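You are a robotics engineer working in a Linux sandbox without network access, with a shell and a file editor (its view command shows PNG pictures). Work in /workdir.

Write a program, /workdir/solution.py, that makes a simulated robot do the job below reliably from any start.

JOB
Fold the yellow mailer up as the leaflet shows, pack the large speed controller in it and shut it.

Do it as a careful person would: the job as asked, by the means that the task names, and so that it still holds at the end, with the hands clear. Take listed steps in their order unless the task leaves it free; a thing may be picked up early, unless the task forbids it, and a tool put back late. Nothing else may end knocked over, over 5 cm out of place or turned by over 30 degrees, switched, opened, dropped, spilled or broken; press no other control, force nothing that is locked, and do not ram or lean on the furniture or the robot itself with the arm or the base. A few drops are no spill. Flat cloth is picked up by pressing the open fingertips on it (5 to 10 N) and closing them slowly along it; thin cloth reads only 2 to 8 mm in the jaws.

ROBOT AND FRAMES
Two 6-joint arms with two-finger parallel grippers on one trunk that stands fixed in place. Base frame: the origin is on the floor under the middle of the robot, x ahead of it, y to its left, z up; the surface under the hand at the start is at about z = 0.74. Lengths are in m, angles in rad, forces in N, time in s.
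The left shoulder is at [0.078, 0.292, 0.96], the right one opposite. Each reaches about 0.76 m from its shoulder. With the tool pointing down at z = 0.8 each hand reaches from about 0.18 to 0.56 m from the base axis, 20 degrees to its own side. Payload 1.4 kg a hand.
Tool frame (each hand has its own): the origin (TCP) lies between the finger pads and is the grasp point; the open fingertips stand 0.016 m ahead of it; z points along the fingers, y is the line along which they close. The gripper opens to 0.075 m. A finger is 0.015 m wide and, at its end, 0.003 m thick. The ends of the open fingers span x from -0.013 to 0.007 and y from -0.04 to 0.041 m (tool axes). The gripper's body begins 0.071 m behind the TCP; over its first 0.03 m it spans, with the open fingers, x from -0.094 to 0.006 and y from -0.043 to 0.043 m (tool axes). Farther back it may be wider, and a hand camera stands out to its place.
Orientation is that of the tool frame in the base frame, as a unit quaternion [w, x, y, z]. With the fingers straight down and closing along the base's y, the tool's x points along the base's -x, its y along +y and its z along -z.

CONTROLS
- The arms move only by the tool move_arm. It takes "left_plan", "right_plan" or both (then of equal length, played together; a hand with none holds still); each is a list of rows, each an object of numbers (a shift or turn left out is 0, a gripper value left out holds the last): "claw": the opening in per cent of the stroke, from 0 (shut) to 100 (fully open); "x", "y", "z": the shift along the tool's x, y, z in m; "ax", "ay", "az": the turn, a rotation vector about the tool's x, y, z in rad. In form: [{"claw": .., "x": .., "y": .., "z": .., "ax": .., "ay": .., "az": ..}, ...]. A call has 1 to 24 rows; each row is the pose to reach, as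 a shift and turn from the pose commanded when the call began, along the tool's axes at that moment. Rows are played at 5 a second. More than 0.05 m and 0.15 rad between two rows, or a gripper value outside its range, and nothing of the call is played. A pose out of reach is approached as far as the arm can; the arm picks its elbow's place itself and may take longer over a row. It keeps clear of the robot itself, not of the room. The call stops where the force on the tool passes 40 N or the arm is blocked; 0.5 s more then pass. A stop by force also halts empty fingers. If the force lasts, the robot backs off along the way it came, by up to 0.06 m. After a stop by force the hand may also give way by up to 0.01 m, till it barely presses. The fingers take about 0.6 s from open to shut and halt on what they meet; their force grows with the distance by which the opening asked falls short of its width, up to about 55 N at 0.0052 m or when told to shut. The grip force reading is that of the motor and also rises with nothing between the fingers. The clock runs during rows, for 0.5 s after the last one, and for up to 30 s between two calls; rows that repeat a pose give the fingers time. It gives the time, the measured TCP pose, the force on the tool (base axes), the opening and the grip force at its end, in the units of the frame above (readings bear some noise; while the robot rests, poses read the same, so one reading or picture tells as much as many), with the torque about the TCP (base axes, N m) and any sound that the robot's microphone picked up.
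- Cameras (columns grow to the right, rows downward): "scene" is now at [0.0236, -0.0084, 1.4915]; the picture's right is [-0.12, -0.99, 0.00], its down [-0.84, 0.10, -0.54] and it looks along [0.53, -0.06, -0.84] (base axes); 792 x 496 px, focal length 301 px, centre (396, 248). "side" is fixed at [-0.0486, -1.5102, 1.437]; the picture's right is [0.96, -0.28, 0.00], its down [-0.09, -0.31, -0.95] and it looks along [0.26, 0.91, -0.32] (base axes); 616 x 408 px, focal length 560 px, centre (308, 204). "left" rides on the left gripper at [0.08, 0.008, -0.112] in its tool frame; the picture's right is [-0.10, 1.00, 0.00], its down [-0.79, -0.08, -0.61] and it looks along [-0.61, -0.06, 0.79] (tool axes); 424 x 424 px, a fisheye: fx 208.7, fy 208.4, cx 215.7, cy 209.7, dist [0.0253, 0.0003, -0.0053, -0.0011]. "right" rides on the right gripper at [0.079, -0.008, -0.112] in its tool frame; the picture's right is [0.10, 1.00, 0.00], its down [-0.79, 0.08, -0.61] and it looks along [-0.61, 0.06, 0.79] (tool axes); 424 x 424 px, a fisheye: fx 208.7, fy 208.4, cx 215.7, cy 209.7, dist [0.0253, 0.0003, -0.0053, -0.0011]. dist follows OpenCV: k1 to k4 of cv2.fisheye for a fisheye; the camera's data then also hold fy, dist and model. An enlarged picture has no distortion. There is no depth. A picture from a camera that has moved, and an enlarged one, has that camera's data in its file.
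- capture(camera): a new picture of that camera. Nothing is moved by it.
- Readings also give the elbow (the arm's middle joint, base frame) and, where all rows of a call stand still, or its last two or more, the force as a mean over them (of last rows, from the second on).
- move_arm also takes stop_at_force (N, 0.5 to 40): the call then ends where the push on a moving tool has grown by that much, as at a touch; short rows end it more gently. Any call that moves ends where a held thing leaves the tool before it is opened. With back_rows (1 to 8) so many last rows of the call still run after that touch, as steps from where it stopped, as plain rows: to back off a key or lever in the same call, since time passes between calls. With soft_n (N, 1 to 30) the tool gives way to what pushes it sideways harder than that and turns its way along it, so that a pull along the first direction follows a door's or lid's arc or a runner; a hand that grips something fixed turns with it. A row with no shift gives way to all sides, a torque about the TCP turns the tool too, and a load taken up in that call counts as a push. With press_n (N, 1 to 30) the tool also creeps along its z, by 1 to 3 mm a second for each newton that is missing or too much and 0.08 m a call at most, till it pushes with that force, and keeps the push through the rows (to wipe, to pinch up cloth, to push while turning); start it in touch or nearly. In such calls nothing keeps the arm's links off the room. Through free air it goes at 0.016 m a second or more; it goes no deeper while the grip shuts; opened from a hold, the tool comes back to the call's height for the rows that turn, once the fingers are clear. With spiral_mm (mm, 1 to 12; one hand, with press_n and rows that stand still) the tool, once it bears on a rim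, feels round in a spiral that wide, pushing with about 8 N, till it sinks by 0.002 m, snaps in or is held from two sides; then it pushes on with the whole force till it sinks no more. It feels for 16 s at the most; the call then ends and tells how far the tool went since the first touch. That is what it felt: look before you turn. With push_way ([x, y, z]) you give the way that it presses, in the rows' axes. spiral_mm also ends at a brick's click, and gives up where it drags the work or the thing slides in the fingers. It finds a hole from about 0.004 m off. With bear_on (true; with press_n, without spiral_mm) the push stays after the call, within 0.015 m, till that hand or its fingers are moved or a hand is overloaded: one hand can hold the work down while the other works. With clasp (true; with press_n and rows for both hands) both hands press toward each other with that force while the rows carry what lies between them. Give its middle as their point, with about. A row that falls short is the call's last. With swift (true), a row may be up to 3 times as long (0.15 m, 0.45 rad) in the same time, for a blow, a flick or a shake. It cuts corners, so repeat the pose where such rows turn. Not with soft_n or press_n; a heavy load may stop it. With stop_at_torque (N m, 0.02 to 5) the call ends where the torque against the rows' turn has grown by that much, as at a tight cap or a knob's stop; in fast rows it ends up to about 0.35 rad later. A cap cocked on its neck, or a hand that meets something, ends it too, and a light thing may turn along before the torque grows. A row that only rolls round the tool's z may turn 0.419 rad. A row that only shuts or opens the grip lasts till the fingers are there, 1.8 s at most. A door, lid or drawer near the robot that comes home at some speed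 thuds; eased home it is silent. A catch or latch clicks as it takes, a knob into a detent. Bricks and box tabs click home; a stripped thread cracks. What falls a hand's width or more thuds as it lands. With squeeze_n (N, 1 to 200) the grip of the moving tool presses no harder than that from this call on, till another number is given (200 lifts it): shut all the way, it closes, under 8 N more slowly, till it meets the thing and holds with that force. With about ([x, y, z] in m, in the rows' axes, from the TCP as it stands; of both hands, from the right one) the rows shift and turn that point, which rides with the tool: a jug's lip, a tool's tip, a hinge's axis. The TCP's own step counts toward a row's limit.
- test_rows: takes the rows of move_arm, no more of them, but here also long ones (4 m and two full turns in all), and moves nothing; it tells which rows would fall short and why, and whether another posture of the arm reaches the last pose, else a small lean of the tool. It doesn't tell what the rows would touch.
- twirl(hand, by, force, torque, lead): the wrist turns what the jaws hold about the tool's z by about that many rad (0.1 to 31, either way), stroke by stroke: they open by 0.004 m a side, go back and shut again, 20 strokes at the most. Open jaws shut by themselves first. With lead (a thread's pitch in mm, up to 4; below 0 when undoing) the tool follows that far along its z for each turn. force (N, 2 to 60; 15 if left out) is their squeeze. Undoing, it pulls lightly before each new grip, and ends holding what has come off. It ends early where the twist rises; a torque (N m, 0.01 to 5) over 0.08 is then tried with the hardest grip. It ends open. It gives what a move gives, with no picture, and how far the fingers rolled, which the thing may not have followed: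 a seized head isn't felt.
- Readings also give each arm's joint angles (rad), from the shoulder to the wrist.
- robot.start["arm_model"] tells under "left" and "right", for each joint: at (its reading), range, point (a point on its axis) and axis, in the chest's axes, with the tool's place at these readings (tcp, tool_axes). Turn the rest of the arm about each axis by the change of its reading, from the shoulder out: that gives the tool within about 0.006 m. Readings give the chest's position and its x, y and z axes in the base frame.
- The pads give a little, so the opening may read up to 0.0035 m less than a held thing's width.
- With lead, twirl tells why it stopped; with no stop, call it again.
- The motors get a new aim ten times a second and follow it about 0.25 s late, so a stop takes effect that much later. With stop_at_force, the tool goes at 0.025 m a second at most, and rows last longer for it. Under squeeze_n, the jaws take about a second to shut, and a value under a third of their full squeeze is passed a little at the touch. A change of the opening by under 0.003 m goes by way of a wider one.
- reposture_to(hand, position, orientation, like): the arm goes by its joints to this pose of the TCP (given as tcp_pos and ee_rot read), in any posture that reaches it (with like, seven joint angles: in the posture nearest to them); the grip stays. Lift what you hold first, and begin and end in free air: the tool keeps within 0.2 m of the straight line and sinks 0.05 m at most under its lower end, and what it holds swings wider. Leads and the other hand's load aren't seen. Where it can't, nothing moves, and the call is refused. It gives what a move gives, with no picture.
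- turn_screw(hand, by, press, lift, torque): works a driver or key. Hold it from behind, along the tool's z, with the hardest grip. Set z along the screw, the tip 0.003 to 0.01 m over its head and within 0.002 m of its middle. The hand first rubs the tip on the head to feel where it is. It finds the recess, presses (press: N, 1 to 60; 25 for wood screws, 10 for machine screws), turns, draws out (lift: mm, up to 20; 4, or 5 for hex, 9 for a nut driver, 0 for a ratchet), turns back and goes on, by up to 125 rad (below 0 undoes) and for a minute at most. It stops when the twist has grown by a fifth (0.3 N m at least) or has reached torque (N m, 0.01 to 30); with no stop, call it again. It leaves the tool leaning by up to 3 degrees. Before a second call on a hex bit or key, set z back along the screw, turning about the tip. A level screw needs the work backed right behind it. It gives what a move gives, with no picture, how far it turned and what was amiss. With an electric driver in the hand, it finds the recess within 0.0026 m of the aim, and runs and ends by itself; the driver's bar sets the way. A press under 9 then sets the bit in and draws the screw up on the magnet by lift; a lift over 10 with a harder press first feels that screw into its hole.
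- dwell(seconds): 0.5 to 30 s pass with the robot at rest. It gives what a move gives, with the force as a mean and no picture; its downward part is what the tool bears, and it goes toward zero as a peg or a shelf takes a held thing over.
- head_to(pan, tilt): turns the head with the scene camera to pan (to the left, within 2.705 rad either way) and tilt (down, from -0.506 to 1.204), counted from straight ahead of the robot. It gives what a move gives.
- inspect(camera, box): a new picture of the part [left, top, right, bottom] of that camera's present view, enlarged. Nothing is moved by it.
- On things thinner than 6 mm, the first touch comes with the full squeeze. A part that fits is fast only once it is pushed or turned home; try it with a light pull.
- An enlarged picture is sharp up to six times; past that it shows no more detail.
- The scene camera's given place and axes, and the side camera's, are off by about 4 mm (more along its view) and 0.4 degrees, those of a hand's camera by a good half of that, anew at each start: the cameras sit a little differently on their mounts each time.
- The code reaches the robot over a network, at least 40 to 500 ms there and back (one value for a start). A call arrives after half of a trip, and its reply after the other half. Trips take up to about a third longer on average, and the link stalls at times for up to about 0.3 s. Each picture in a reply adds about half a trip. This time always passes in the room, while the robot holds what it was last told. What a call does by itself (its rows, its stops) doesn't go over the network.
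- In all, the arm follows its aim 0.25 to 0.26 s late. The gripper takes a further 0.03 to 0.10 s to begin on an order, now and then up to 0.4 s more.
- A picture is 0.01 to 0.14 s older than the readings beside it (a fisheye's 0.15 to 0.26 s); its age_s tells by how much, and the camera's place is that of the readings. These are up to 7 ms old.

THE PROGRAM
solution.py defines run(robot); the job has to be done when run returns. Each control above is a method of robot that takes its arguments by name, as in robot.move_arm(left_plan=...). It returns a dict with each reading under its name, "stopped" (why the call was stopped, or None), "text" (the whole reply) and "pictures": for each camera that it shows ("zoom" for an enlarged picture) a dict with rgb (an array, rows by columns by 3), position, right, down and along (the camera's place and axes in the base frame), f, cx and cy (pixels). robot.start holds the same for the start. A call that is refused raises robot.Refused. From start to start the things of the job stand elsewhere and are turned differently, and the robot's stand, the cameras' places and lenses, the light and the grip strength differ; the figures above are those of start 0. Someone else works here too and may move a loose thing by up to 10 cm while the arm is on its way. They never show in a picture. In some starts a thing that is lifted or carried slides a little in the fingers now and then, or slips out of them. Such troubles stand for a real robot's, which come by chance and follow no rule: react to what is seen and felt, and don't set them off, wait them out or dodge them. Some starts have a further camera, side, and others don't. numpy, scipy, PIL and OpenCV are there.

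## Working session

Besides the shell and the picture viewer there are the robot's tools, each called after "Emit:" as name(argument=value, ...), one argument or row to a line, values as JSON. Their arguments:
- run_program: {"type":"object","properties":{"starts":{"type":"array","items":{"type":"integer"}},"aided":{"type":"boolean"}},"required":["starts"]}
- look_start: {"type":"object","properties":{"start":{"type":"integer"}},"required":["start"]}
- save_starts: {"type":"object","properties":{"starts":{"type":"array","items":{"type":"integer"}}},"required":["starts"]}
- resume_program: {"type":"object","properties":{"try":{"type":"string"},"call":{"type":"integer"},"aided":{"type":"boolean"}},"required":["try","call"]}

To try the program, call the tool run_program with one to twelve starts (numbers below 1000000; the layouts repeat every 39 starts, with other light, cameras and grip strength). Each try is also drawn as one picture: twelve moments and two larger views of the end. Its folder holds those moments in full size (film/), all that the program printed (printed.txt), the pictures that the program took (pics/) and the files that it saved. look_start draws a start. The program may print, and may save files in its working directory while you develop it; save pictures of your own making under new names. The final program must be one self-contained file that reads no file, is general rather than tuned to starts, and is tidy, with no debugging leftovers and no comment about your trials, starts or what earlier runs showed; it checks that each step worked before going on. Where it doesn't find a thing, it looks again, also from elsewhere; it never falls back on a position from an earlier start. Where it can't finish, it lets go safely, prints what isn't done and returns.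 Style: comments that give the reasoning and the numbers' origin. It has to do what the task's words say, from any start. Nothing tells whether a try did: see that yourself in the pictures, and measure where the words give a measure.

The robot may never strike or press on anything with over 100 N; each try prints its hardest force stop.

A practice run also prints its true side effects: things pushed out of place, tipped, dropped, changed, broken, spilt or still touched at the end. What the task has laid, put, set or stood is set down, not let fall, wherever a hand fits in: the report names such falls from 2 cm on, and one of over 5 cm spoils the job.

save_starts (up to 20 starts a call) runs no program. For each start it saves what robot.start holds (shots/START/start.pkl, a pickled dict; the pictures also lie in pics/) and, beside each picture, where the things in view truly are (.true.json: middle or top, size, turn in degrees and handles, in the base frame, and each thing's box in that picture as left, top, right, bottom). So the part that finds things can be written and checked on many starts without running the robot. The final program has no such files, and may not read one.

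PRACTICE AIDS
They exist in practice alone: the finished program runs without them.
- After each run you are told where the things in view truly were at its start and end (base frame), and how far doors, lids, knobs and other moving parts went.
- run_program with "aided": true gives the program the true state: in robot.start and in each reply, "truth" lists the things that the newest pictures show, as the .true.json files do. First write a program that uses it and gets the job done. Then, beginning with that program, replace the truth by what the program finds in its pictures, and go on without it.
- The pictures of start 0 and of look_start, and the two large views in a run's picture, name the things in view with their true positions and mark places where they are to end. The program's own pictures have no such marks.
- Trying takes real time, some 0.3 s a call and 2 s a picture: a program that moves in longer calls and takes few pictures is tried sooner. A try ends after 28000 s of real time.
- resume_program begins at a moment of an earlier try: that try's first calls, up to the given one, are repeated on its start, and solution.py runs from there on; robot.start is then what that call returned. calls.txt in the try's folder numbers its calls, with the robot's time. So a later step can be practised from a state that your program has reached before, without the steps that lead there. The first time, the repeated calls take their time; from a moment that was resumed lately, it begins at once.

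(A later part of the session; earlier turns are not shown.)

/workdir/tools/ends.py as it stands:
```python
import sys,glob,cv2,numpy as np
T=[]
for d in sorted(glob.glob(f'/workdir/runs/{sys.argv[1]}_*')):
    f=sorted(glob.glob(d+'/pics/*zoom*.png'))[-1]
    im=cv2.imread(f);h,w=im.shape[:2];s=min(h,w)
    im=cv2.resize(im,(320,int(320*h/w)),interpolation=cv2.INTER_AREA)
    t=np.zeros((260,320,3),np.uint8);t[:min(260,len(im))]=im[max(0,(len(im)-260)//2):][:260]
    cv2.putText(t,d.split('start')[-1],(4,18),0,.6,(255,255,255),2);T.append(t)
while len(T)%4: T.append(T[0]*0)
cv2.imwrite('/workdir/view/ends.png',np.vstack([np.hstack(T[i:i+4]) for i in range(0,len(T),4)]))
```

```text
truly, at the start (base frame, m): yellow mailer middle [0.304, -0.039, 0.741], turned -52.0 degrees; large speed controller middle [0.328, -0.232, 0.758], turned 101.0 degrees; yellow mailer inside top [0.307, -0.037, 0.743], turned -52.0 degrees; yellow mailer left outer wall middle [0.236, 0.047, 0.741], turned to -0.0 degrees (shut 90.0, open 0.0); yellow mailer left back ear middle [0.301, 0.089, 0.741], turned to 0.0 degrees (shut 90.0, open 0.0); yellow mailer left wall top middle [0.217, 0.071, 0.741], turned to -0.0 degrees (shut 90.0, open 0.0); yellow mailer back wall middle [0.365, 0.009, 0.741], turned to -0.0 degrees (shut 90.0, open 0.0); yellow mailer left inner wall middle [0.199, 0.093, 0.741], turned to -0.0 degrees (shut 90.0, open 0.0); yellow mailer left front ear middle [0.181, -0.007, 0.741], turned to -0.0 degrees (shut 90.0, open 0.0); yellow mailer left lid wing middle [0.369, 0.129, 0.741], turned to 0.0 degrees (shut 90.0, open 0.0); yellow mailer front wall middle [0.243, -0.087, 0.741], turned to 0.0 degrees (shut 90.0, open 0.0); yellow mailer right front ear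 middle [0.308, -0.167, 0.741], turned to -0.0 degrees (shut 90.0, open 0.0); yellow mailer lid middle [0.425, 0.057, 0.741], turned to -0.0 degrees (shut 90.0, open 0.0); yellow mailer right inner wall middle [0.409, -0.171, 0.741], turned to -0.0 degrees (shut 90.0, open 0.0); yellow mailer right wall top middle [0.391, -0.149, 0.741], turned to -0.0 degrees (shut 90.0, open 0.0); yellow mailer right outer wall middle [0.373, -0.125, 0.741], turned to -0.0 degrees (shut 90.0, open 0.0)
truly, at the end (base frame, m): yellow mailer middle [0.403, 0.072, 0.741], turned -82.0 degrees; large speed controller middle [0.409, 0.071, 0.761], turned 99.0 degrees; yellow mailer inside top [0.407, 0.073, 0.743], turned -82.0 degrees; orange plug middle [0.267, -0.399, 0.746], turned 0.0 degrees; blue plug middle [0.322, -0.399, 0.746], turned 0.0 degrees; red plug middle [0.212, -0.401, 0.746], turned 0.0 degrees; orange lead middle [0.27, -0.515, 0.743]; blue lead middle [0.325, -0.515, 0.743]; red lead middle [0.215, -0.515, 0.743]; yellow mailer left wall top middle [0.392, 0.152, 0.795], turned to 85.3 degrees (shut 90.0, open 0.0); yellow mailer left front ear middle [0.363, 0.148, 0.767], turned to 89.4 degrees (shut 90.0, open 0.0); yellow mailer left outer wall middle [0.392, 0.155, 0.768], turned to 89.5 degrees (shut 90.0, open 0.0); yellow mailer left inner wall middle [0.393, 0.148, 0.769], turned to 93.9 degrees (shut 90.0, open 0.0); yellow mailer left lid wing middle [0.394, 0.143, 0.773], turned to 92.6 degrees (shut 90.0, open 0.0); yellow mailer left back ear middle [0.421, 0.156, 0.766], turned to 89.4 degrees (shut 90.0, open 0.0); orange plug middle [0.267, -0.631, 0.746], turned 180.0 degrees
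truly, parts that move: yellow mailer left outer wall turns from 90 (shut) to 0 (open) degrees: -0 at the start, -1.7 to 90.5 on the way, 89.5 at the end; yellow mailer left back ear turns from 90 (shut) to 0 (open) degrees: 0 at the start, -24.5 to 153.9 on the way, 89.4 at the end; yellow mailer left wall top turns from 90 (shut) to 0 (open) degrees: -0 at the start, -3.3 to 98.5 on the way, 85.3 at the end; yellow mailer back wall turns from 90 (shut) to 0 (open) degrees: -0 at the start, -0 to 146.9 on the way, 91.4 at the end; yellow mailer left inner wall turns from 90 (shut) to 0 (open) degrees: -0 at the start, -0 to 108.5 on the way, 93.9 at the end; yellow mailer left front ear turns from 90 (shut) to 0 (open) degrees: -0 at the start, -27.9 to 155 on the way, 89.4 at the end; yellow mailer left lid wing turns from 90 (shut) to 0 (open) degrees: 0 at the start, 0 to 164.6 on the way, 92.6 at the end; yellow mailer front wall turns from 90 (shut) to 0 (open) degrees: 0 at the start, 0 to 146.6 on the way, 89 at the end
The mailer is folded, the speed controller is in it and the lid is shut.

start 1225: the program ran to its end; ended at 1106 s after 455 calls; force stops 0; side effects: none; picture: runs/119_start1225/film.png
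truly, at the start (base frame, m): yellow mailer middle [0.453, 0.213, 0.741], turned -103.0 degrees; large speed controller middle [0.568, -0.142, 0.758], turned -18.0 degrees; yellow mailer inside top [0.457, 0.212, 0.743], turned -103.0 degrees; red lead middle [0.365, -0.415, 0.743]; orange lead middle [0.42, -0.415, 0.743]; red plug middle [0.362, -0.529, 0.746], turned -180.0 degrees; orange plug middle [0.417, -0.531, 0.746], turned -180.0 degrees; blue lead middle [0.475, -0.415, 0.743]; blue plug middle [0.472, -0.531, 0.746], turned -180.0 degrees; red plug middle [0.362, -0.301, 0.746], turned 0.0 degrees; orange plug middle [0.417, -0.298, 0.746], turned 0.0 degrees; blue plug middle [0.472, -0.298, 0.746], turned 0.0 degrees; yellow mailer left front ear middle [0.402, 0.33, 0.741], turned to -0.0 degrees (shut 90.0, open 0.0); yellow mailer left inner wall middle [0.492, 0.377, 0.741], turned to -0.0 degrees (shut 90.0, open 0.0); yellow mailer left wall top middle [0.485, 0.349, 0.741], turned to -0.0 degrees (shut 90.0, open 0.0); yellow mailer front wall middle [0.377, 0.23, 0.741], turned to 0.0 degrees (shut 90.0, open 0.0)
truly, at the end (base frame, m): yellow mailer middle [0.403, 0.064, 0.741], turned -84.0 degrees; large speed controller middle [0.414, 0.063, 0.761], turned 8.0 degrees; yellow mailer inside top [0.407, 0.065, 0.743], turned -84.0 degrees; red lead middle [0.365, -0.415, 0.743]; red plug middle [0.362, -0.301, 0.746], turned 0.0 degrees; orange lead middle [0.42, -0.415, 0.743]; orange plug middle [0.417, -0.298, 0.746], turned 0.0 degrees; red plug middle [0.362, -0.529, 0.746], turned -180.0 degrees; blue lead middle [0.475, -0.415, 0.743]; orange plug middle [0.417, -0.531, 0.746], turned -180.0 degrees; blue plug middle [0.472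, -0.298, 0.746], turned 0.0 degrees; yellow mailer left wall top middle [0.394, 0.144, 0.795], turned to 85.6 degrees (shut 90.0, open 0.0); yellow mailer left front ear middle [0.365, 0.141, 0.767], turned to 89.4 degrees (shut 90.0, open 0.0); yellow mailer left outer wall middle [0.394, 0.147, 0.768], turned to 89.5 degrees (shut 90.0, open 0.0); yellow mailer left inner wall middle [0.394, 0.14, 0.769], turned to 93.6 degrees (shut 90.0, open 0.0); yellow mailer left lid wing middle [0.395, 0.135, 0.773], turned to 94.1 degrees (shut 90.0, open 0.0)
truly, parts that move: yellow mailer left front ear turns from 90 (shut) to 0 (open) degrees: -0 at the start, -36.6 to 150.2 on the way, 89.4 at the end; yellow mailer left inner wall turns from 90 (shut) to 0 (open) degrees: -0 at the start, -0 to 106.8 on the way, 93.6 at the end; yellow mailer left wall top turns from 90 (shut) to 0 (open) degrees: -0 at the start, -3 to 99 on the way, 85.6 at the end; yellow mailer front wall turns from 90 (shut) to 0 (open) degrees: 0 at the start, 0 to 149 on the way, 89 at the end; yellow mailer left outer wall turns from 90 (shut) to 0 (open) degrees: -0 at the start, -1.3 to 90.5 on the way, 89.5 at the end; yellow mailer back wall turns from 90 (shut) to 0 (open) degrees: -0 at the start, -0 to 146.9 on the way, 91.4 at the end; yellow mailer right outer wall turns from 90 (shut) to 0 (open) degrees: -0 at the start, -1.3 to 90.6 on the way, 89.5 at the end; yellow mailer right front ear turns from 90 (shut) to 0 (open) degrees: -0 at the start, -36.6 to 152.8 on the way, 89.4 at the end
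The mailer is folded, the speed controller is in it and the lid is shut.

start 1267: the program ran to its end; ended at 1360 s after 543 calls; force stops 1, the hardest at 40 N; side effects: none; picture: runs/119_start1267/film.png
truly, at the start (base frame, m): yellow mailer middle [0.351, 0.076, 0.741], turned -109.0 degrees; large speed controller middle [0.353, -0.222, 0.758], turned -41.0 degrees; yellow mailer inside top [0.354, 0.075, 0.743], turned -109.0 degrees; yellow mailer right inner wall middle [0.297, -0.084, 0.741], turned to -0.0 degrees (shut 90.0, open 0.0); yellow mailer right wall top middle [0.306, -0.057, 0.741], turned to -0.0 degrees (shut 90.0, open 0.0); yellow mailer right outer wall middle [0.316, -0.028, 0.741], turned to -0.0 degrees (shut 90.0, open 0.0); yellow mailer right back ear middle [0.391, -0.045, 0.741], turned to 0.0 degrees (shut 90.0, open 0.0); yellow mailer left front ear middle [0.311, 0.197, 0.741], turned to -0.0 degrees (shut 90.0, open 0.0); yellow mailer right front ear middle [0.245, 0.004, 0.741], turned to -0.0 degrees (shut 90.0, open 0.0); yellow mailer front wall middle [0.277, 0.101, 0.741], turned to 0.0 degrees (shut 90.0, open 0.0); yellow mailer left outer wall middle [0.386, 0.18, 0.741], turned to -0.0 degrees (shut 90.0, open 0.0); yellow mailer left wall top middle [0.395, 0.209, 0.741], turned to -0.0 degrees (shut 90.0, open 0.0); yellow mailer right lid wing middle [0.469, -0.06, 0.741], turned to 0.0 degrees (shut 90.0, open 0.0); yellow mailer left inner wall middle [0.404, 0.236, 0.741], turned to -0.0 degrees (shut 90.0, open 0.0); yellow mailer back wall middle [0.425, 0.051, 0.741], turned to -0.0 degrees (shut 90.0, open 0.0); yellow mailer left back ear middle [0.456, 0.149, 0.741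], turned to 0.0 degrees (shut 90.0, open 0.0)
truly, at the end (base frame, m): yellow mailer middle [0.399, 0.064, 0.741], turned -84.0 degrees; large speed controller middle [0.406, 0.065, 0.761], turned 7.0 degrees; yellow mailer inside top [0.403, 0.064, 0.743], turned -84.0 degrees; red plug middle [0.262, -0.401, 0.746], turned 0.0 degrees; orange plug middle [0.317, -0.398, 0.746], turned 0.0 degrees; blue plug middle [0.372, -0.398, 0.746], turned 0.0 degrees; red lead middle [0.265, -0.515, 0.743]; orange lead middle [0.32, -0.515, 0.743]; blue lead middle [0.375, -0.515, 0.743]; yellow mailer left wall top middle [0.391, 0.144, 0.795], turned to 85.7 degrees (shut 90.0, open 0.0); yellow mailer left front ear middle [0.361, 0.141, 0.767], turned to 89.4 degrees (shut 90.0, open 0.0); yellow mailer left outer wall middle [0.39, 0.147, 0.768], turned to 89.5 degrees (shut 90.0, open 0.0); yellow mailer left inner wall middle [0.391, 0.14, 0.769], turned to 93.5 degrees (shut 90.0, open 0.0); yellow mailer left lid wing middle [0.392, 0.134, 0.773], turned to 93.9 degrees (shut 90.0, open 0.0); red plug middle [0.262, -0.629, 0.746], turned -180.0 degrees; orange plug middle [0.317, -0.631, 0.746], turned -180.0 degrees
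truly, parts that move: yellow mailer right inner wall turns from 90 (shut) to 0 (open) degrees: -0 at the start, -0.1 to 107.1 on the way, 93.7 at the end; yellow mailer right wall top turns from 90 (shut) to 0 (open) degrees: -0 at the start, -3.5 to 98.9 on the way, 85.5 at the end; yellow mailer right outer wall turns from 90 (shut) to 0 (open) degrees: -0 at the start, -1.3 to 90.6 on the way, 89.5 at the end; yellow mailer right back ear turns from 90 (shut) to 0 (open) degrees: 0 at the start, -30.3 to 150.8 on the way, 89.4 at the end; yellow mailer left front ear turns from 90 (shut) to 0 (open) degrees: -0 at the start, -27.9 to 152.3 on the way, 89.4 at the end; yellow mailer right front ear turns from 90 (shut) to 0 (open) degrees: -0 at the start, -27.9 to 149.8 on the way, 89.4 at the end; yellow mailer front wall turns from 90 (shut) to 0 (open) degrees: 0 at the start, 0 to 146.8 on the way, 89 at the end; yellow mailer left outer wall turns from 90 (shut) to 0 (open) degrees: -0 at the start, -1.4 to 90.5 on the way, 89.5 at the end
The mailer is folded, the speed controller is in it and the lid is shut.

start 1309: the program ran to its end; ended at 1431 s after 526 calls; force stops 0; side effects: none; picture: runs/119_start1309/film.png
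truly, at the start (base frame, m): yellow mailer middle [0.447, 0.235, 0.741], turned -83.0 degrees; large speed controller middle [0.507, -0.05, 0.758], turned 50.0 degrees; yellow mailer inside top [0.451, 0.236, 0.743], turned -83.0 degrees; yellow mailer left front ear middle [0.358, 0.327, 0.741], turned to -0.0 degrees (shut 90.0, open 0.0); yellow mailer front wall middle [0.37, 0.225, 0.741], turned to 0.0 degrees (shut 90.0, open 0.0); yellow mailer left outer wall middle [0.433, 0.344, 0.741], turned to -0.0 degrees (shut 90.0, open 0.0); red lead middle [0.315, -0.365, 0.743]; yellow mailer left wall top middle [0.43, 0.374, 0.741], turned to -0.0 degrees (shut 90.0, open 0.0); yellow mailer left inner wall middle [0.426, 0.403, 0.741], turned to -0.0 degrees (shut 90.0, open 0.0); orange lead middle [0.37, -0.365, 0.743]; red plug middle [0.312, -0.479, 0.746], turned 180.0 degrees; orange plug middle [0.367, -0.481, 0.746], turned 180.0 degrees; blue lead middle [0.425, -0.365, 0.743]; red plug middle [0.312, -0.251, 0.746], turned 0.0 degrees; blue plug middle [0.422, -0.481, 0.746], turned 180.0 degrees; yellow mailer left back ear middle [0.51, 0.346, 0.741], turned to 0.0 degrees (shut 90.0, open 0.0)
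truly, at the end (base frame, m): yellow mailer middle [0.398, 0.075, 0.741], turned -83.0 degrees; large speed controller middle [0.409, 0.074, 0.761], turned 7.0 degrees; yellow mailer inside top [0.402, 0.075, 0.743], turned -83.0 degrees; red lead middle [0.315, -0.365, 0.743]; orange lead middle [0.37, -0.365, 0.743]; red plug middle [0.312, -0.479, 0.746], turned 180.0 degrees; red plug middle [0.312, -0.251, 0.746], turned 0.0 degrees; orange plug middle [0.367, -0.481, 0.746], turned 180.0 degrees; blue lead middle [0.425, -0.365, 0.743]; orange plug middle [0.367, -0.249, 0.746], turned 0.0 degrees; blue plug middle [0.422, -0.481, 0.746], turned 180.0 degrees; blue plug middle [0.422, -0.249, 0.746], turned 0.0 degrees; yellow mailer left wall top middle [0.389, 0.154, 0.795], turned to 85.5 degrees (shut 90.0, open 0.0); yellow mailer left front ear middle [0.359, 0.151, 0.767], turned to 89.4 degrees (shut 90.0, open 0.0); yellow mailer left outer wall middle [0.388, 0.157, 0.768], turned to 89.5 degrees (shut 90.0, open 0.0); yellow mailer left inner wall middle [0.389, 0.15, 0.769], turned to 93.7 degrees (shut 90.0, open 0.0)
truly, parts that move: yellow mailer left front ear turns from 90 (shut) to 0 (open) degrees: -0 at the start, -34.6 to 151.2 on the way, 89.4 at the end; yellow mailer front wall turns from 90 (shut) to 0 (open) degrees: 0 at the start, 0 to 148.4 on the way, 88.8 at the end; yellow mailer left outer wall turns from 90 (shut) to 0 (open) degrees: -0 at the start, -1 to 90.5 on the way, 89.5 at the end; yellow mailer left wall top turns from 90 (shut) to 0 (open) degrees: -0 at the start, -2.4 to 99.3 on the way, 85.5 at the end; yellow mailer left inner wall turns from 90 (shut) to 0 (open) degrees: -0 at the start, -0 to 108.6 on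 the way, 93.7 at the end; yellow mailer left back ear turns from 90 (shut) to 0 (open) degrees: 0 at the start, -10.5 to 150.7 on the way, 89.4 at the end; yellow mailer back wall turns from 90 (shut) to 0 (open) degrees: -0 at the start, -0 to 141.2 on the way, 91.4 at the end; yellow mailer right outer wall turns from 90 (shut) to 0 (open) degrees: -0 at the start, -1.6 to 90.6 on the way, 89.5 at the end
The mailer is folded, the speed controller is in it and the lid is shut.

start 1351: the program ran to its end; ended at 1286 s after 524 calls; force stops 0; side effects: none; picture: runs/119_start1351/film.png
truly, at the start (base frame, m): yellow mailer middle [0.374, 0.222, 0.741], turned -115.0 degrees; large speed controller middle [0.449, -0.074, 0.758], turned 34.0 degrees; yellow mailer inside top [0.378, 0.22, 0.743], turned -115.0 degrees; red lead middle [0.315, -0.365, 0.743]; orange lead middle [0.37, -0.365, 0.743]; red plug middle [0.312, -0.479, 0.746], turned -180.0 degrees; yellow mailer left front ear middle [0.348, 0.347, 0.741], turned to -0.0 degrees (shut 90.0, open 0.0); orange plug middle [0.367, -0.481, 0.746], turned -180.0 degrees; blue lead middle [0.425, -0.365, 0.743]; red plug middle [0.312, -0.251, 0.746], turned 0.0 degrees; orange plug middle [0.367, -0.248, 0.746], turned 0.0 degrees; yellow mailer front wall middle [0.304, 0.254, 0.741], turned to 0.0 degrees (shut 90.0, open 0.0); blue plug middle [0.422, -0.481, 0.746], turned -180.0 degrees; yellow mailer left outer wall middle [0.421, 0.321, 0.741], turned to -0.0 degrees (shut 90.0, open 0.0); yellow mailer left wall top middle [0.433, 0.348, 0.741], turned to -0.0 degrees (shut 90.0, open 0.0); yellow mailer left inner wall middle [0.445, 0.375, 0.741], turned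 to -0.0 degrees (shut 90.0, open 0.0)
truly, at the end (base frame, m): yellow mailer middle [0.405, 0.063, 0.741], turned -81.0 degrees; large speed controller middle [0.414, 0.064, 0.761], turned 11.0 degrees; yellow mailer inside top [0.409, 0.063, 0.743], turned -81.0 degrees; red lead middle [0.315, -0.365, 0.743]; orange lead middle [0.37, -0.365, 0.743]; red plug middle [0.312, -0.479, 0.746], turned -180.0 degrees; red plug middle [0.312, -0.251, 0.746], turned 0.0 degrees; orange plug middle [0.367, -0.481, 0.746], turned -180.0 degrees; blue lead middle [0.425, -0.365, 0.743]; orange plug middle [0.367, -0.248, 0.746], turned 0.0 degrees; blue plug middle [0.422, -0.481, 0.746], turned -180.0 degrees; blue plug middle [0.422, -0.248, 0.746], turned 0.0 degrees; yellow mailer left wall top middle [0.392, 0.142, 0.795], turned to 85.4 degrees (shut 90.0, open 0.0); yellow mailer left front ear middle [0.363, 0.137, 0.767], turned to 89.4 degrees (shut 90.0, open 0.0); yellow mailer left outer wall middle [0.391, 0.145, 0.768], turned to 89.5 degrees (shut 90.0, open 0.0); yellow mailer left inner wall middle [0.392, 0.138, 0.769], turned to 93.8 degrees (shut 90.0, open 0.0)
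truly, parts that move: yellow mailer left front ear turns from 90 (shut) to 0 (open) degrees: -0 at the start, -29.9 to 154.6 on the way, 89.4 at the end; yellow mailer front wall turns from 90 (shut) to 0 (open) degrees: 0 at the start, 0 to 147.4 on the way, 89 at the end; yellow mailer left outer wall turns from 90 (shut) to 0 (open) degrees: -0 at the start, -1.4 to 90.5 on the way, 89.5 at the end; yellow mailer left wall top turns from 90 (shut) to 0 (open) degrees: -0 at the start, -3 to 99.2 on the way, 85.4 at the end; yellow mailer left inner wall turns from 90 (shut) to 0 (open) degrees: -0 at the start, -0 to 108.4 on the way, 93.8 at the end; yellow mailer back wall turns from 90 (shut) to 0 (open) degrees: -0 at the start, -0 to 153.8 on the way, 91.4 at the end; yellow mailer left back ear turns from 90 (shut) to 0 (open) degrees: 0 at the start, -48.3 to 154.8 on the way, 89.4 at the end; yellow mailer lid turns from 90 (shut) to 0 (open) degrees: -0 at the start, -4.7 to 91.2 on the way, 90.9 at the end
The mailer is folded, the speed controller is in it and the lid is shut.

start 1393: the program ran to its end; ended at 1231 s after 498 calls; force stops 1, the hardest at 40 N; side effects: none; picture: runs/119_start1393/film.png
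truly, at the start (base frame, m): yellow mailer middle [0.406, 0.126, 0.741], turned -70.0 degrees; large speed controller middle [0.524, -0.157, 0.758], turned 98.0 degrees; yellow mailer inside top [0.41, 0.128, 0.743], turned -70.0 degrees; yellow mailer left outer wall middle [0.369, 0.23, 0.741], turned to -0.0 degrees (shut 90.0, open 0.0); yellow mailer left front ear middle [0.3, 0.197, 0.741], turned to -0.0 degrees (shut 90.0, open 0.0); blue plug middle [0.372, -0.531, 0.746], turned 180.0 degrees; yellow mailer left wall top middle [0.359, 0.258, 0.741], turned to -0.0 degrees (shut 90.0, open 0.0); orange plug middle [0.317, -0.531, 0.746], turned 180.0 degrees; blue lead middle [0.375, -0.415, 0.743]; orange lead middle [0.32, -0.415, 0.743]; yellow mailer left inner wall middle [0.349, 0.285, 0.741], turned to -0.0 degrees (shut 90.0, open 0.0); red plug middle [0.262, -0.529, 0.746], turned 180.0 degrees; red lead middle [0.265, -0.415, 0.743]; yellow mailer front wall middle [0.333, 0.1, 0.741], turned to 0.0 degrees (shut 90.0, open 0.0); yellow mailer left back ear middle [0.444, 0.249, 0.741], turned to 0.0 degrees (shut 90.0, open 0.0); yellow mailer back wall middle [0.48, 0.153, 0.741], turned to -0.0 degrees (shut 90.0, open 0.0)
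truly, at the end (base frame, m): yellow mailer middle [0.4, 0.056, 0.741], turned -81.0 degrees; large speed controller middle [0.412, 0.056, 0.761], turned 101.0 degrees; yellow mailer inside top [0.404, 0.057, 0.743], turned -81.0 degrees; red lead middle [0.265, -0.415, 0.743]; orange lead middle [0.32, -0.415, 0.743]; red plug middle [0.262, -0.301, 0.746], turned 0.0 degrees; orange plug middle [0.317, -0.299, 0.746], turned 0.0 degrees; blue lead middle [0.375, -0.415, 0.743]; blue plug middle [0.372, -0.299, 0.746], turned 0.0 degrees; red plug middle [0.262, -0.529, 0.746], turned 180.0 degrees; orange plug middle [0.317, -0.531, 0.746], turned 180.0 degrees; blue plug middle [0.372, -0.531, 0.746], turned 180.0 degrees; yellow mailer left wall top middle [0.387, 0.135, 0.795], turned to 85.7 degrees (shut 90.0, open 0.0); yellow mailer left front ear middle [0.357, 0.13, 0.767], turned to 89.4 degrees (shut 90.0, open 0.0); yellow mailer left outer wall middle [0.386, 0.138, 0.768], turned to 89.5 degrees (shut 90.0, open 0.0); yellow mailer left inner wall middle [0.387, 0.131, 0.769], turned to 93.5 degrees (shut 90.0, open 0.0)
truly, parts that move: yellow mailer left outer wall turns from 90 (shut) to 0 (open) degrees: -0 at the start, -1.4 to 90.5 on the way, 89.5 at the end; yellow mailer left front ear turns from 90 (shut) to 0 (open) degrees: -0 at the start, -26.2 to 149.9 on the way, 89.4 at the end; yellow mailer left wall top turns from 90 (shut) to 0 (open) degrees: -0 at the start, -3 to 97.9 on the way, 85.7 at the end; yellow mailer left inner wall turns from 90 (shut) to 0 (open) degrees: -0 at the start, -0 to 111.9 on the way, 93.5 at the end; yellow mailer front wall turns from 90 (shut) to 0 (open) degrees: 0 at the start, 0 to 145.7 on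 the way, 89 at the end; yellow mailer left back ear turns from 90 (shut) to 0 (open) degrees: 0 at the start, -24.6 to 154.5 on the way, 89.4 at the end; yellow mailer back wall turns from 90 (shut) to 0 (open) degrees: -0 at the start, -0 to 146.9 on the way, 91.4 at the end; yellow mailer right back ear turns from 90 (shut) to 0 (open) degrees: 0 at the start, -24.6 to 151.5 on the way, 89.4 at the end
The mailer is folded, the speed controller is in it and the lid is shut.

start 1435: the program ran to its end; ended at 1209 s after 505 calls; force stops 0; side effects: none; picture: runs/119_start1435/film.png
truly, at the start (base frame, m): yellow mailer middle [0.402, 0.069, 0.741], turned -73.0 degrees; large speed controller middle [0.542, -0.067, 0.758], turned 134.0 degrees; yellow mailer inside top [0.406, 0.07, 0.743], turned -73.0 degrees; red plug middle [0.362, -0.479, 0.746], turned 180.0 degrees; orange plug middle [0.417, -0.481, 0.746], turned 180.0 degrees; blue plug middle [0.472, -0.481, 0.746], turned 180.0 degrees; red lead middle [0.365, -0.365, 0.743]; orange lead middle [0.42, -0.365, 0.743]; yellow mailer left front ear middle [0.299, 0.145, 0.741], turned to -0.0 degrees (shut 90.0, open 0.0); blue lead middle [0.475, -0.365, 0.743]; yellow mailer left wall top middle [0.362, 0.203, 0.741], turned to -0.0 degrees (shut 90.0, open 0.0); yellow mailer left outer wall middle [0.37, 0.174, 0.741], turned to -0.0 degrees (shut 90.0, open 0.0); yellow mailer left inner wall middle [0.353, 0.231, 0.741], turned to -0.0 degrees (shut 90.0, open 0.0); yellow mailer front wall middle [0.328, 0.047, 0.741], turned to 0.0 degrees (shut 90.0, open 0.0); yellow mailer left back ear middle [0.446, 0.189, 0.741], turned to 0.0 degrees (shut 90.0,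 open 0.0); red plug middle [0.362, -0.251, 0.746], turned 0.0 degrees
truly, at the end (base frame, m): yellow mailer middle [0.397, 0.069, 0.741], turned -86.0 degrees; large speed controller middle [0.405, 0.069, 0.761], turned 94.0 degrees; yellow mailer inside top [0.401, 0.069, 0.743], turned -86.0 degrees; red lead middle [0.365, -0.365, 0.743]; red plug middle [0.362, -0.479, 0.746], turned 180.0 degrees; orange lead middle [0.42, -0.365, 0.743]; red plug middle [0.362, -0.251, 0.746], turned 0.0 degrees; orange plug middle [0.417, -0.481, 0.746], turned 180.0 degrees; orange plug middle [0.417, -0.249, 0.746], turned 0.0 degrees; blue lead middle [0.475, -0.365, 0.743]; yellow mailer left wall top middle [0.391, 0.149, 0.795], turned to 85.3 degrees (shut 90.0, open 0.0); blue plug middle [0.472, -0.481, 0.746], turned 180.0 degrees; yellow mailer left front ear middle [0.361, 0.146, 0.767], turned to 89.4 degrees (shut 90.0, open 0.0); yellow mailer left outer wall middle [0.391, 0.152, 0.768], turned to 89.5 degrees (shut 90.0, open 0.0); blue plug middle [0.472, -0.249, 0.746], turned 0.0 degrees; yellow mailer left inner wall middle [0.391, 0.145, 0.769], turned to 93.9 degrees (shut 90.0, open 0.0)
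truly, parts that move: yellow mailer left front ear turns from 90 (shut) to 0 (open) degrees: -0 at the start, -31.6 to 151.2 on the way, 89.4 at the end; yellow mailer left wall top turns from 90 (shut) to 0 (open) degrees: -0 at the start, -3.2 to 98.6 on the way, 85.3 at the end; yellow mailer left outer wall turns from 90 (shut) to 0 (open) degrees: -0 at the start, -1.6 to 90.5 on the way, 89.5 at the end; yellow mailer left inner wall turns from 90 (shut) to 0 (open) degrees: -0 at the start, -0 to 109 on the way, 93.9 at the end; yellow mailer front wall turns from 90 (shut) to 0 (open) degrees: 0 at the start, 0 to 147.7 on the way, 88.4 at the end; yellow mailer left back ear turns from 90 (shut) to 0 (open) degrees: 0 at the start, -42.6 to 156.2 on the way, 89.4 at the end; yellow mailer back wall turns from 90 (shut) to 0 (open) degrees: -0 at the start, -0 to 152.3 on the way, 91.4 at the end; yellow mailer right back ear turns from 90 (shut) to 0 (open) degrees: 0 at the start, -42.6 to 154.8 on the way, 89.4 at the end
The mailer is folded, the speed controller is in it and the lid is shut.

start 1477: the program ran to its end; ended at 1140 s after 471 calls; force stops 0; side effects: none; picture: runs/119_start1477/film.png
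truly, at the start (base frame, m): yellow mailer middle [0.444, 0.002, 0.741], turned -111.0 degrees; large speed controller middle [0.657, -0.182, 0.758], turned 132.0 degrees; yellow mailer inside top [0.448, 0.001, 0.743], turned -111.0 degrees; yellow mailer right inner wall middle [0.385, -0.156, 0.741], turned to -0.0 degrees (shut 90.0, open 0.0); yellow mailer right wall top middle [0.395, -0.129, 0.741], turned to -0.0 degrees (shut 90.0, open 0.0); yellow mailer right outer wall middle [0.406, -0.101, 0.741], turned to -0.0 degrees (shut 90.0, open 0.0); yellow mailer left front ear middle [0.408, 0.125, 0.741], turned to -0.0 degrees (shut 90.0, open 0.0); yellow mailer right front ear middle [0.337, -0.067, 0.741], turned to -0.0 degrees (shut 90.0, open 0.0); yellow mailer front wall middle [0.372, 0.029, 0.741], turned to 0.0 degrees (shut 90.0, open 0.0); yellow mailer right back ear middle [0.48, -0.12, 0.741], turned to 0.0 degrees (shut 90.0, open 0.0); yellow mailer left outer wall middle [0.483, 0.105, 0.741], turned to -0.0 degrees (shut 90.0, open 0.0); red plug middle [0.362, -0.351, 0.746], turned 0.0 degrees; yellow mailer left wall top middle [0.493, 0.133, 0.741], turned to -0.0 degrees (shut 90.0, open 0.0); orange plug middle [0.417, -0.349, 0.746], turned 0.0 degrees; yellow mailer left inner wall middle [0.504, 0.16, 0.741], turned to -0.0 degrees (shut 90.0, open 0.0); yellow mailer right lid wing middle [0.558, -0.138, 0.741], turned to 0.0 degrees (shut 90.0, open 0.0)
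truly, at the end (base frame, m): yellow mailer middle [0.401, 0.057, 0.741], turned -84.0 degrees; large speed controller middle [0.411, 0.054, 0.761], turned 95.0 degrees; yellow mailer inside top [0.405, 0.058, 0.743], turned -84.0 degrees; red plug middle [0.362, -0.351, 0.746], turned 0.0 degrees; red lead middle [0.365, -0.465, 0.743]; orange plug middle [0.417, -0.349, 0.746], turned 0.0 degrees; orange lead middle [0.42, -0.465, 0.743]; blue plug middle [0.472, -0.349, 0.746], turned 0.0 degrees; red plug middle [0.362, -0.579, 0.746], turned 180.0 degrees; yellow mailer left wall top middle [0.393, 0.137, 0.795], turned to 85.7 degrees (shut 90.0, open 0.0); blue lead middle [0.475, -0.465, 0.743]; yellow mailer left front ear middle [0.364, 0.134, 0.767], turned to 89.4 degrees (shut 90.0, open 0.0); yellow mailer left outer wall middle [0.393, 0.14, 0.768], turned to 89.5 degrees (shut 90.0, open 0.0); yellow mailer left inner wall middle [0.394, 0.133, 0.769], turned to 93.5 degrees (shut 90.0, open 0.0); orange plug middle [0.417, -0.581, 0.746], turned 180.0 degrees; yellow mailer left lid wing middle [0.395, 0.127, 0.773], turned to 94.6 degrees (shut 90.0, open 0.0)
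truly, parts that move: yellow mailer right inner wall turns from 90 (shut) to 0 (open) degrees: -0 at the start, -0 to 103.1 on the way, 93.4 at the end; yellow mailer right wall top turns from 90 (shut) to 0 (open) degrees: -0 at the start, -3 to 97.9 on the way, 85.8 at the end; yellow mailer right outer wall turns from 90 (shut) to 0 (open) degrees: -0 at the start, -1.1 to 90.4 on the way, 89.5 at the end; yellow mailer left front ear turns from 90 (shut) to 0 (open) degrees: -0 at the start, -28.1 to 152.2 on the way, 89.4 at the end; yellow mailer right front ear turns from 90 (shut) to 0 (open) degrees: -0 at the start, -28.1 to 149.5 on the way, 89.4 at the end; yellow mailer front wall turns from 90 (shut) to 0 (open) degrees: 0 at the start, 0 to 146.9 on the way, 89.3 at the end; yellow mailer right back ear turns from 90 (shut) to 0 (open) degrees: 0 at the start, -27.1 to 147.8 on the way, 89.4 at the end; yellow mailer left outer wall turns from 90 (shut) to 0 (open) degrees: -0 at the start, -1.2 to 90.4 on the way, 89.5 at the end
The mailer is folded, the speed controller is in it and the lid is shut.

start 1519: the program ran to its end; ended at 1570 s after 569 calls; force stops 0; side effects: none; picture: runs/119_start1519/film.png
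truly, at the start (base frame, m): yellow mailer middle [0.369, 0.15, 0.741], turned 7.0 degrees; large speed controller middle [0.354, -0.073, 0.758], turned -14.0 degrees; yellow mailer inside top [0.368, 0.154, 0.743], turned 7.0 degrees; yellow mailer left front ear middle [0.277, 0.062, 0.741], turned to -0.0 degrees (shut 90.0, open 0.0); orange plug middle [0.267, -0.198, 0.746], turned 0.0 degrees; blue plug middle [0.322, -0.198, 0.746], turned 0.0 degrees; red plug middle [0.212, -0.201, 0.746], turned 0.0 degrees; yellow mailer front wall middle [0.378, 0.073, 0.741], turned to 0.0 degrees (shut 90.0, open 0.0); yellow mailer left outer wall middle [0.26, 0.137, 0.741], turned to -0.0 degrees (shut 90.0, open 0.0); yellow mailer left wall top middle [0.23, 0.134, 0.741], turned to -0.0 degrees (shut 90.0, open 0.0); yellow mailer left lid wing middle [0.26, 0.293, 0.741], turned to 0.0 degrees (shut 90.0, open 0.0); yellow mailer left inner wall middle [0.201, 0.13, 0.741], turned to -0.0 degrees (shut 90.0, open 0.0); yellow mailer left back ear middle [0.258, 0.214, 0.741], turned to 0.0 degrees (shut 90.0, open 0.0); yellow mailer lid middle [0.351, 0.304, 0.741], turned to -0.0 degrees (shut 90.0, open 0.0); yellow mailer back wall middle [0.36, 0.228, 0.741], turned to -0.0 degrees (shut 90.0, open 0.0); yellow mailer tuck flap middle [0.342, 0.376, 0.741], turned to -0.0 degrees (shut 90.0, open 0.0)
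truly, at the end (base frame, m): yellow mailer middle [0.373, 0.07, 0.741], turned -75.0 degrees; large speed controller middle [0.378, 0.07, 0.761], turned 14.0 degrees; yellow mailer inside top [0.377, 0.071, 0.743], turned -75.0 degrees; orange plug middle [0.267, -0.431, 0.746], turned -180.0 degrees; orange lead middle [0.27, -0.315, 0.743]; blue plug middle [0.322, -0.431, 0.746], turned -180.0 degrees; red plug middle [0.212, -0.429, 0.746], turned -180.0 degrees; blue lead middle [0.325, -0.315, 0.743]; red lead middle [0.215, -0.315, 0.743]; orange plug middle [0.267, -0.198, 0.746], turned 0.0 degrees; blue plug middle [0.322, -0.198, 0.746], turned 0.0 degrees; red plug middle [0.212, -0.201, 0.746], turned 0.0 degrees; yellow mailer left wall top middle [0.352, 0.148, 0.795], turned to 85.6 degrees (shut 90.0, open 0.0); yellow mailer left outer wall middle [0.352, 0.151, 0.768], turned to 89.5 degrees (shut 90.0, open 0.0); yellow mailer left front ear middle [0.324, 0.14, 0.767], turned to 89.4 degrees (shut 90.0, open 0.0); yellow mailer left inner wall middle [0.353, 0.144, 0.769], turned to 93.6 degrees (shut 90.0, open 0.0)
truly, parts that move: yellow mailer left front ear turns from 90 (shut) to 0 (open) degrees: -0 at the start, -25.4 to 154.7 on the way, 89.4 at the end; yellow mailer front wall turns from 90 (shut) to 0 (open) degrees: 0 at the start, -0.1 to 145.4 on the way, 88.2 at the end; yellow mailer left outer wall turns from 90 (shut) to 0 (open) degrees: -0 at the start, -1.7 to 90.5 on the way, 89.5 at the end; yellow mailer left wall top turns from 90 (shut) to 0 (open) degrees: -0 at the start, -3.4 to 98.4 on the way, 85.6 at the end; yellow mailer left lid wing turns from 90 (shut) to 0 (open) degrees: 0 at the start, 0 to 165.8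 on the way, 94.7 at the end; yellow mailer left inner wall turns from 90 (shut) to 0 (open) degrees: -0 at the start, -0 to 108.6 on the way, 93.6 at the end; yellow mailer left back ear turns from 90 (shut) to 0 (open) degrees: 0 at the start, -12 to 150.8 on the way, 89.4 at the end; yellow mailer lid turns from 90 (shut) to 0 (open) degrees: -0 at the start, -4.1 to 91.4 on the way, 90.9 at the end
The mailer is folded, the speed controller is in it and the lid is shut.
```

```bash
cd /workdir && python3 tools/ends.py 119 && cat src/*.py | cmp - solution.py && wc solution.py
```

```text
  2058  13266 104581 solution.py
```

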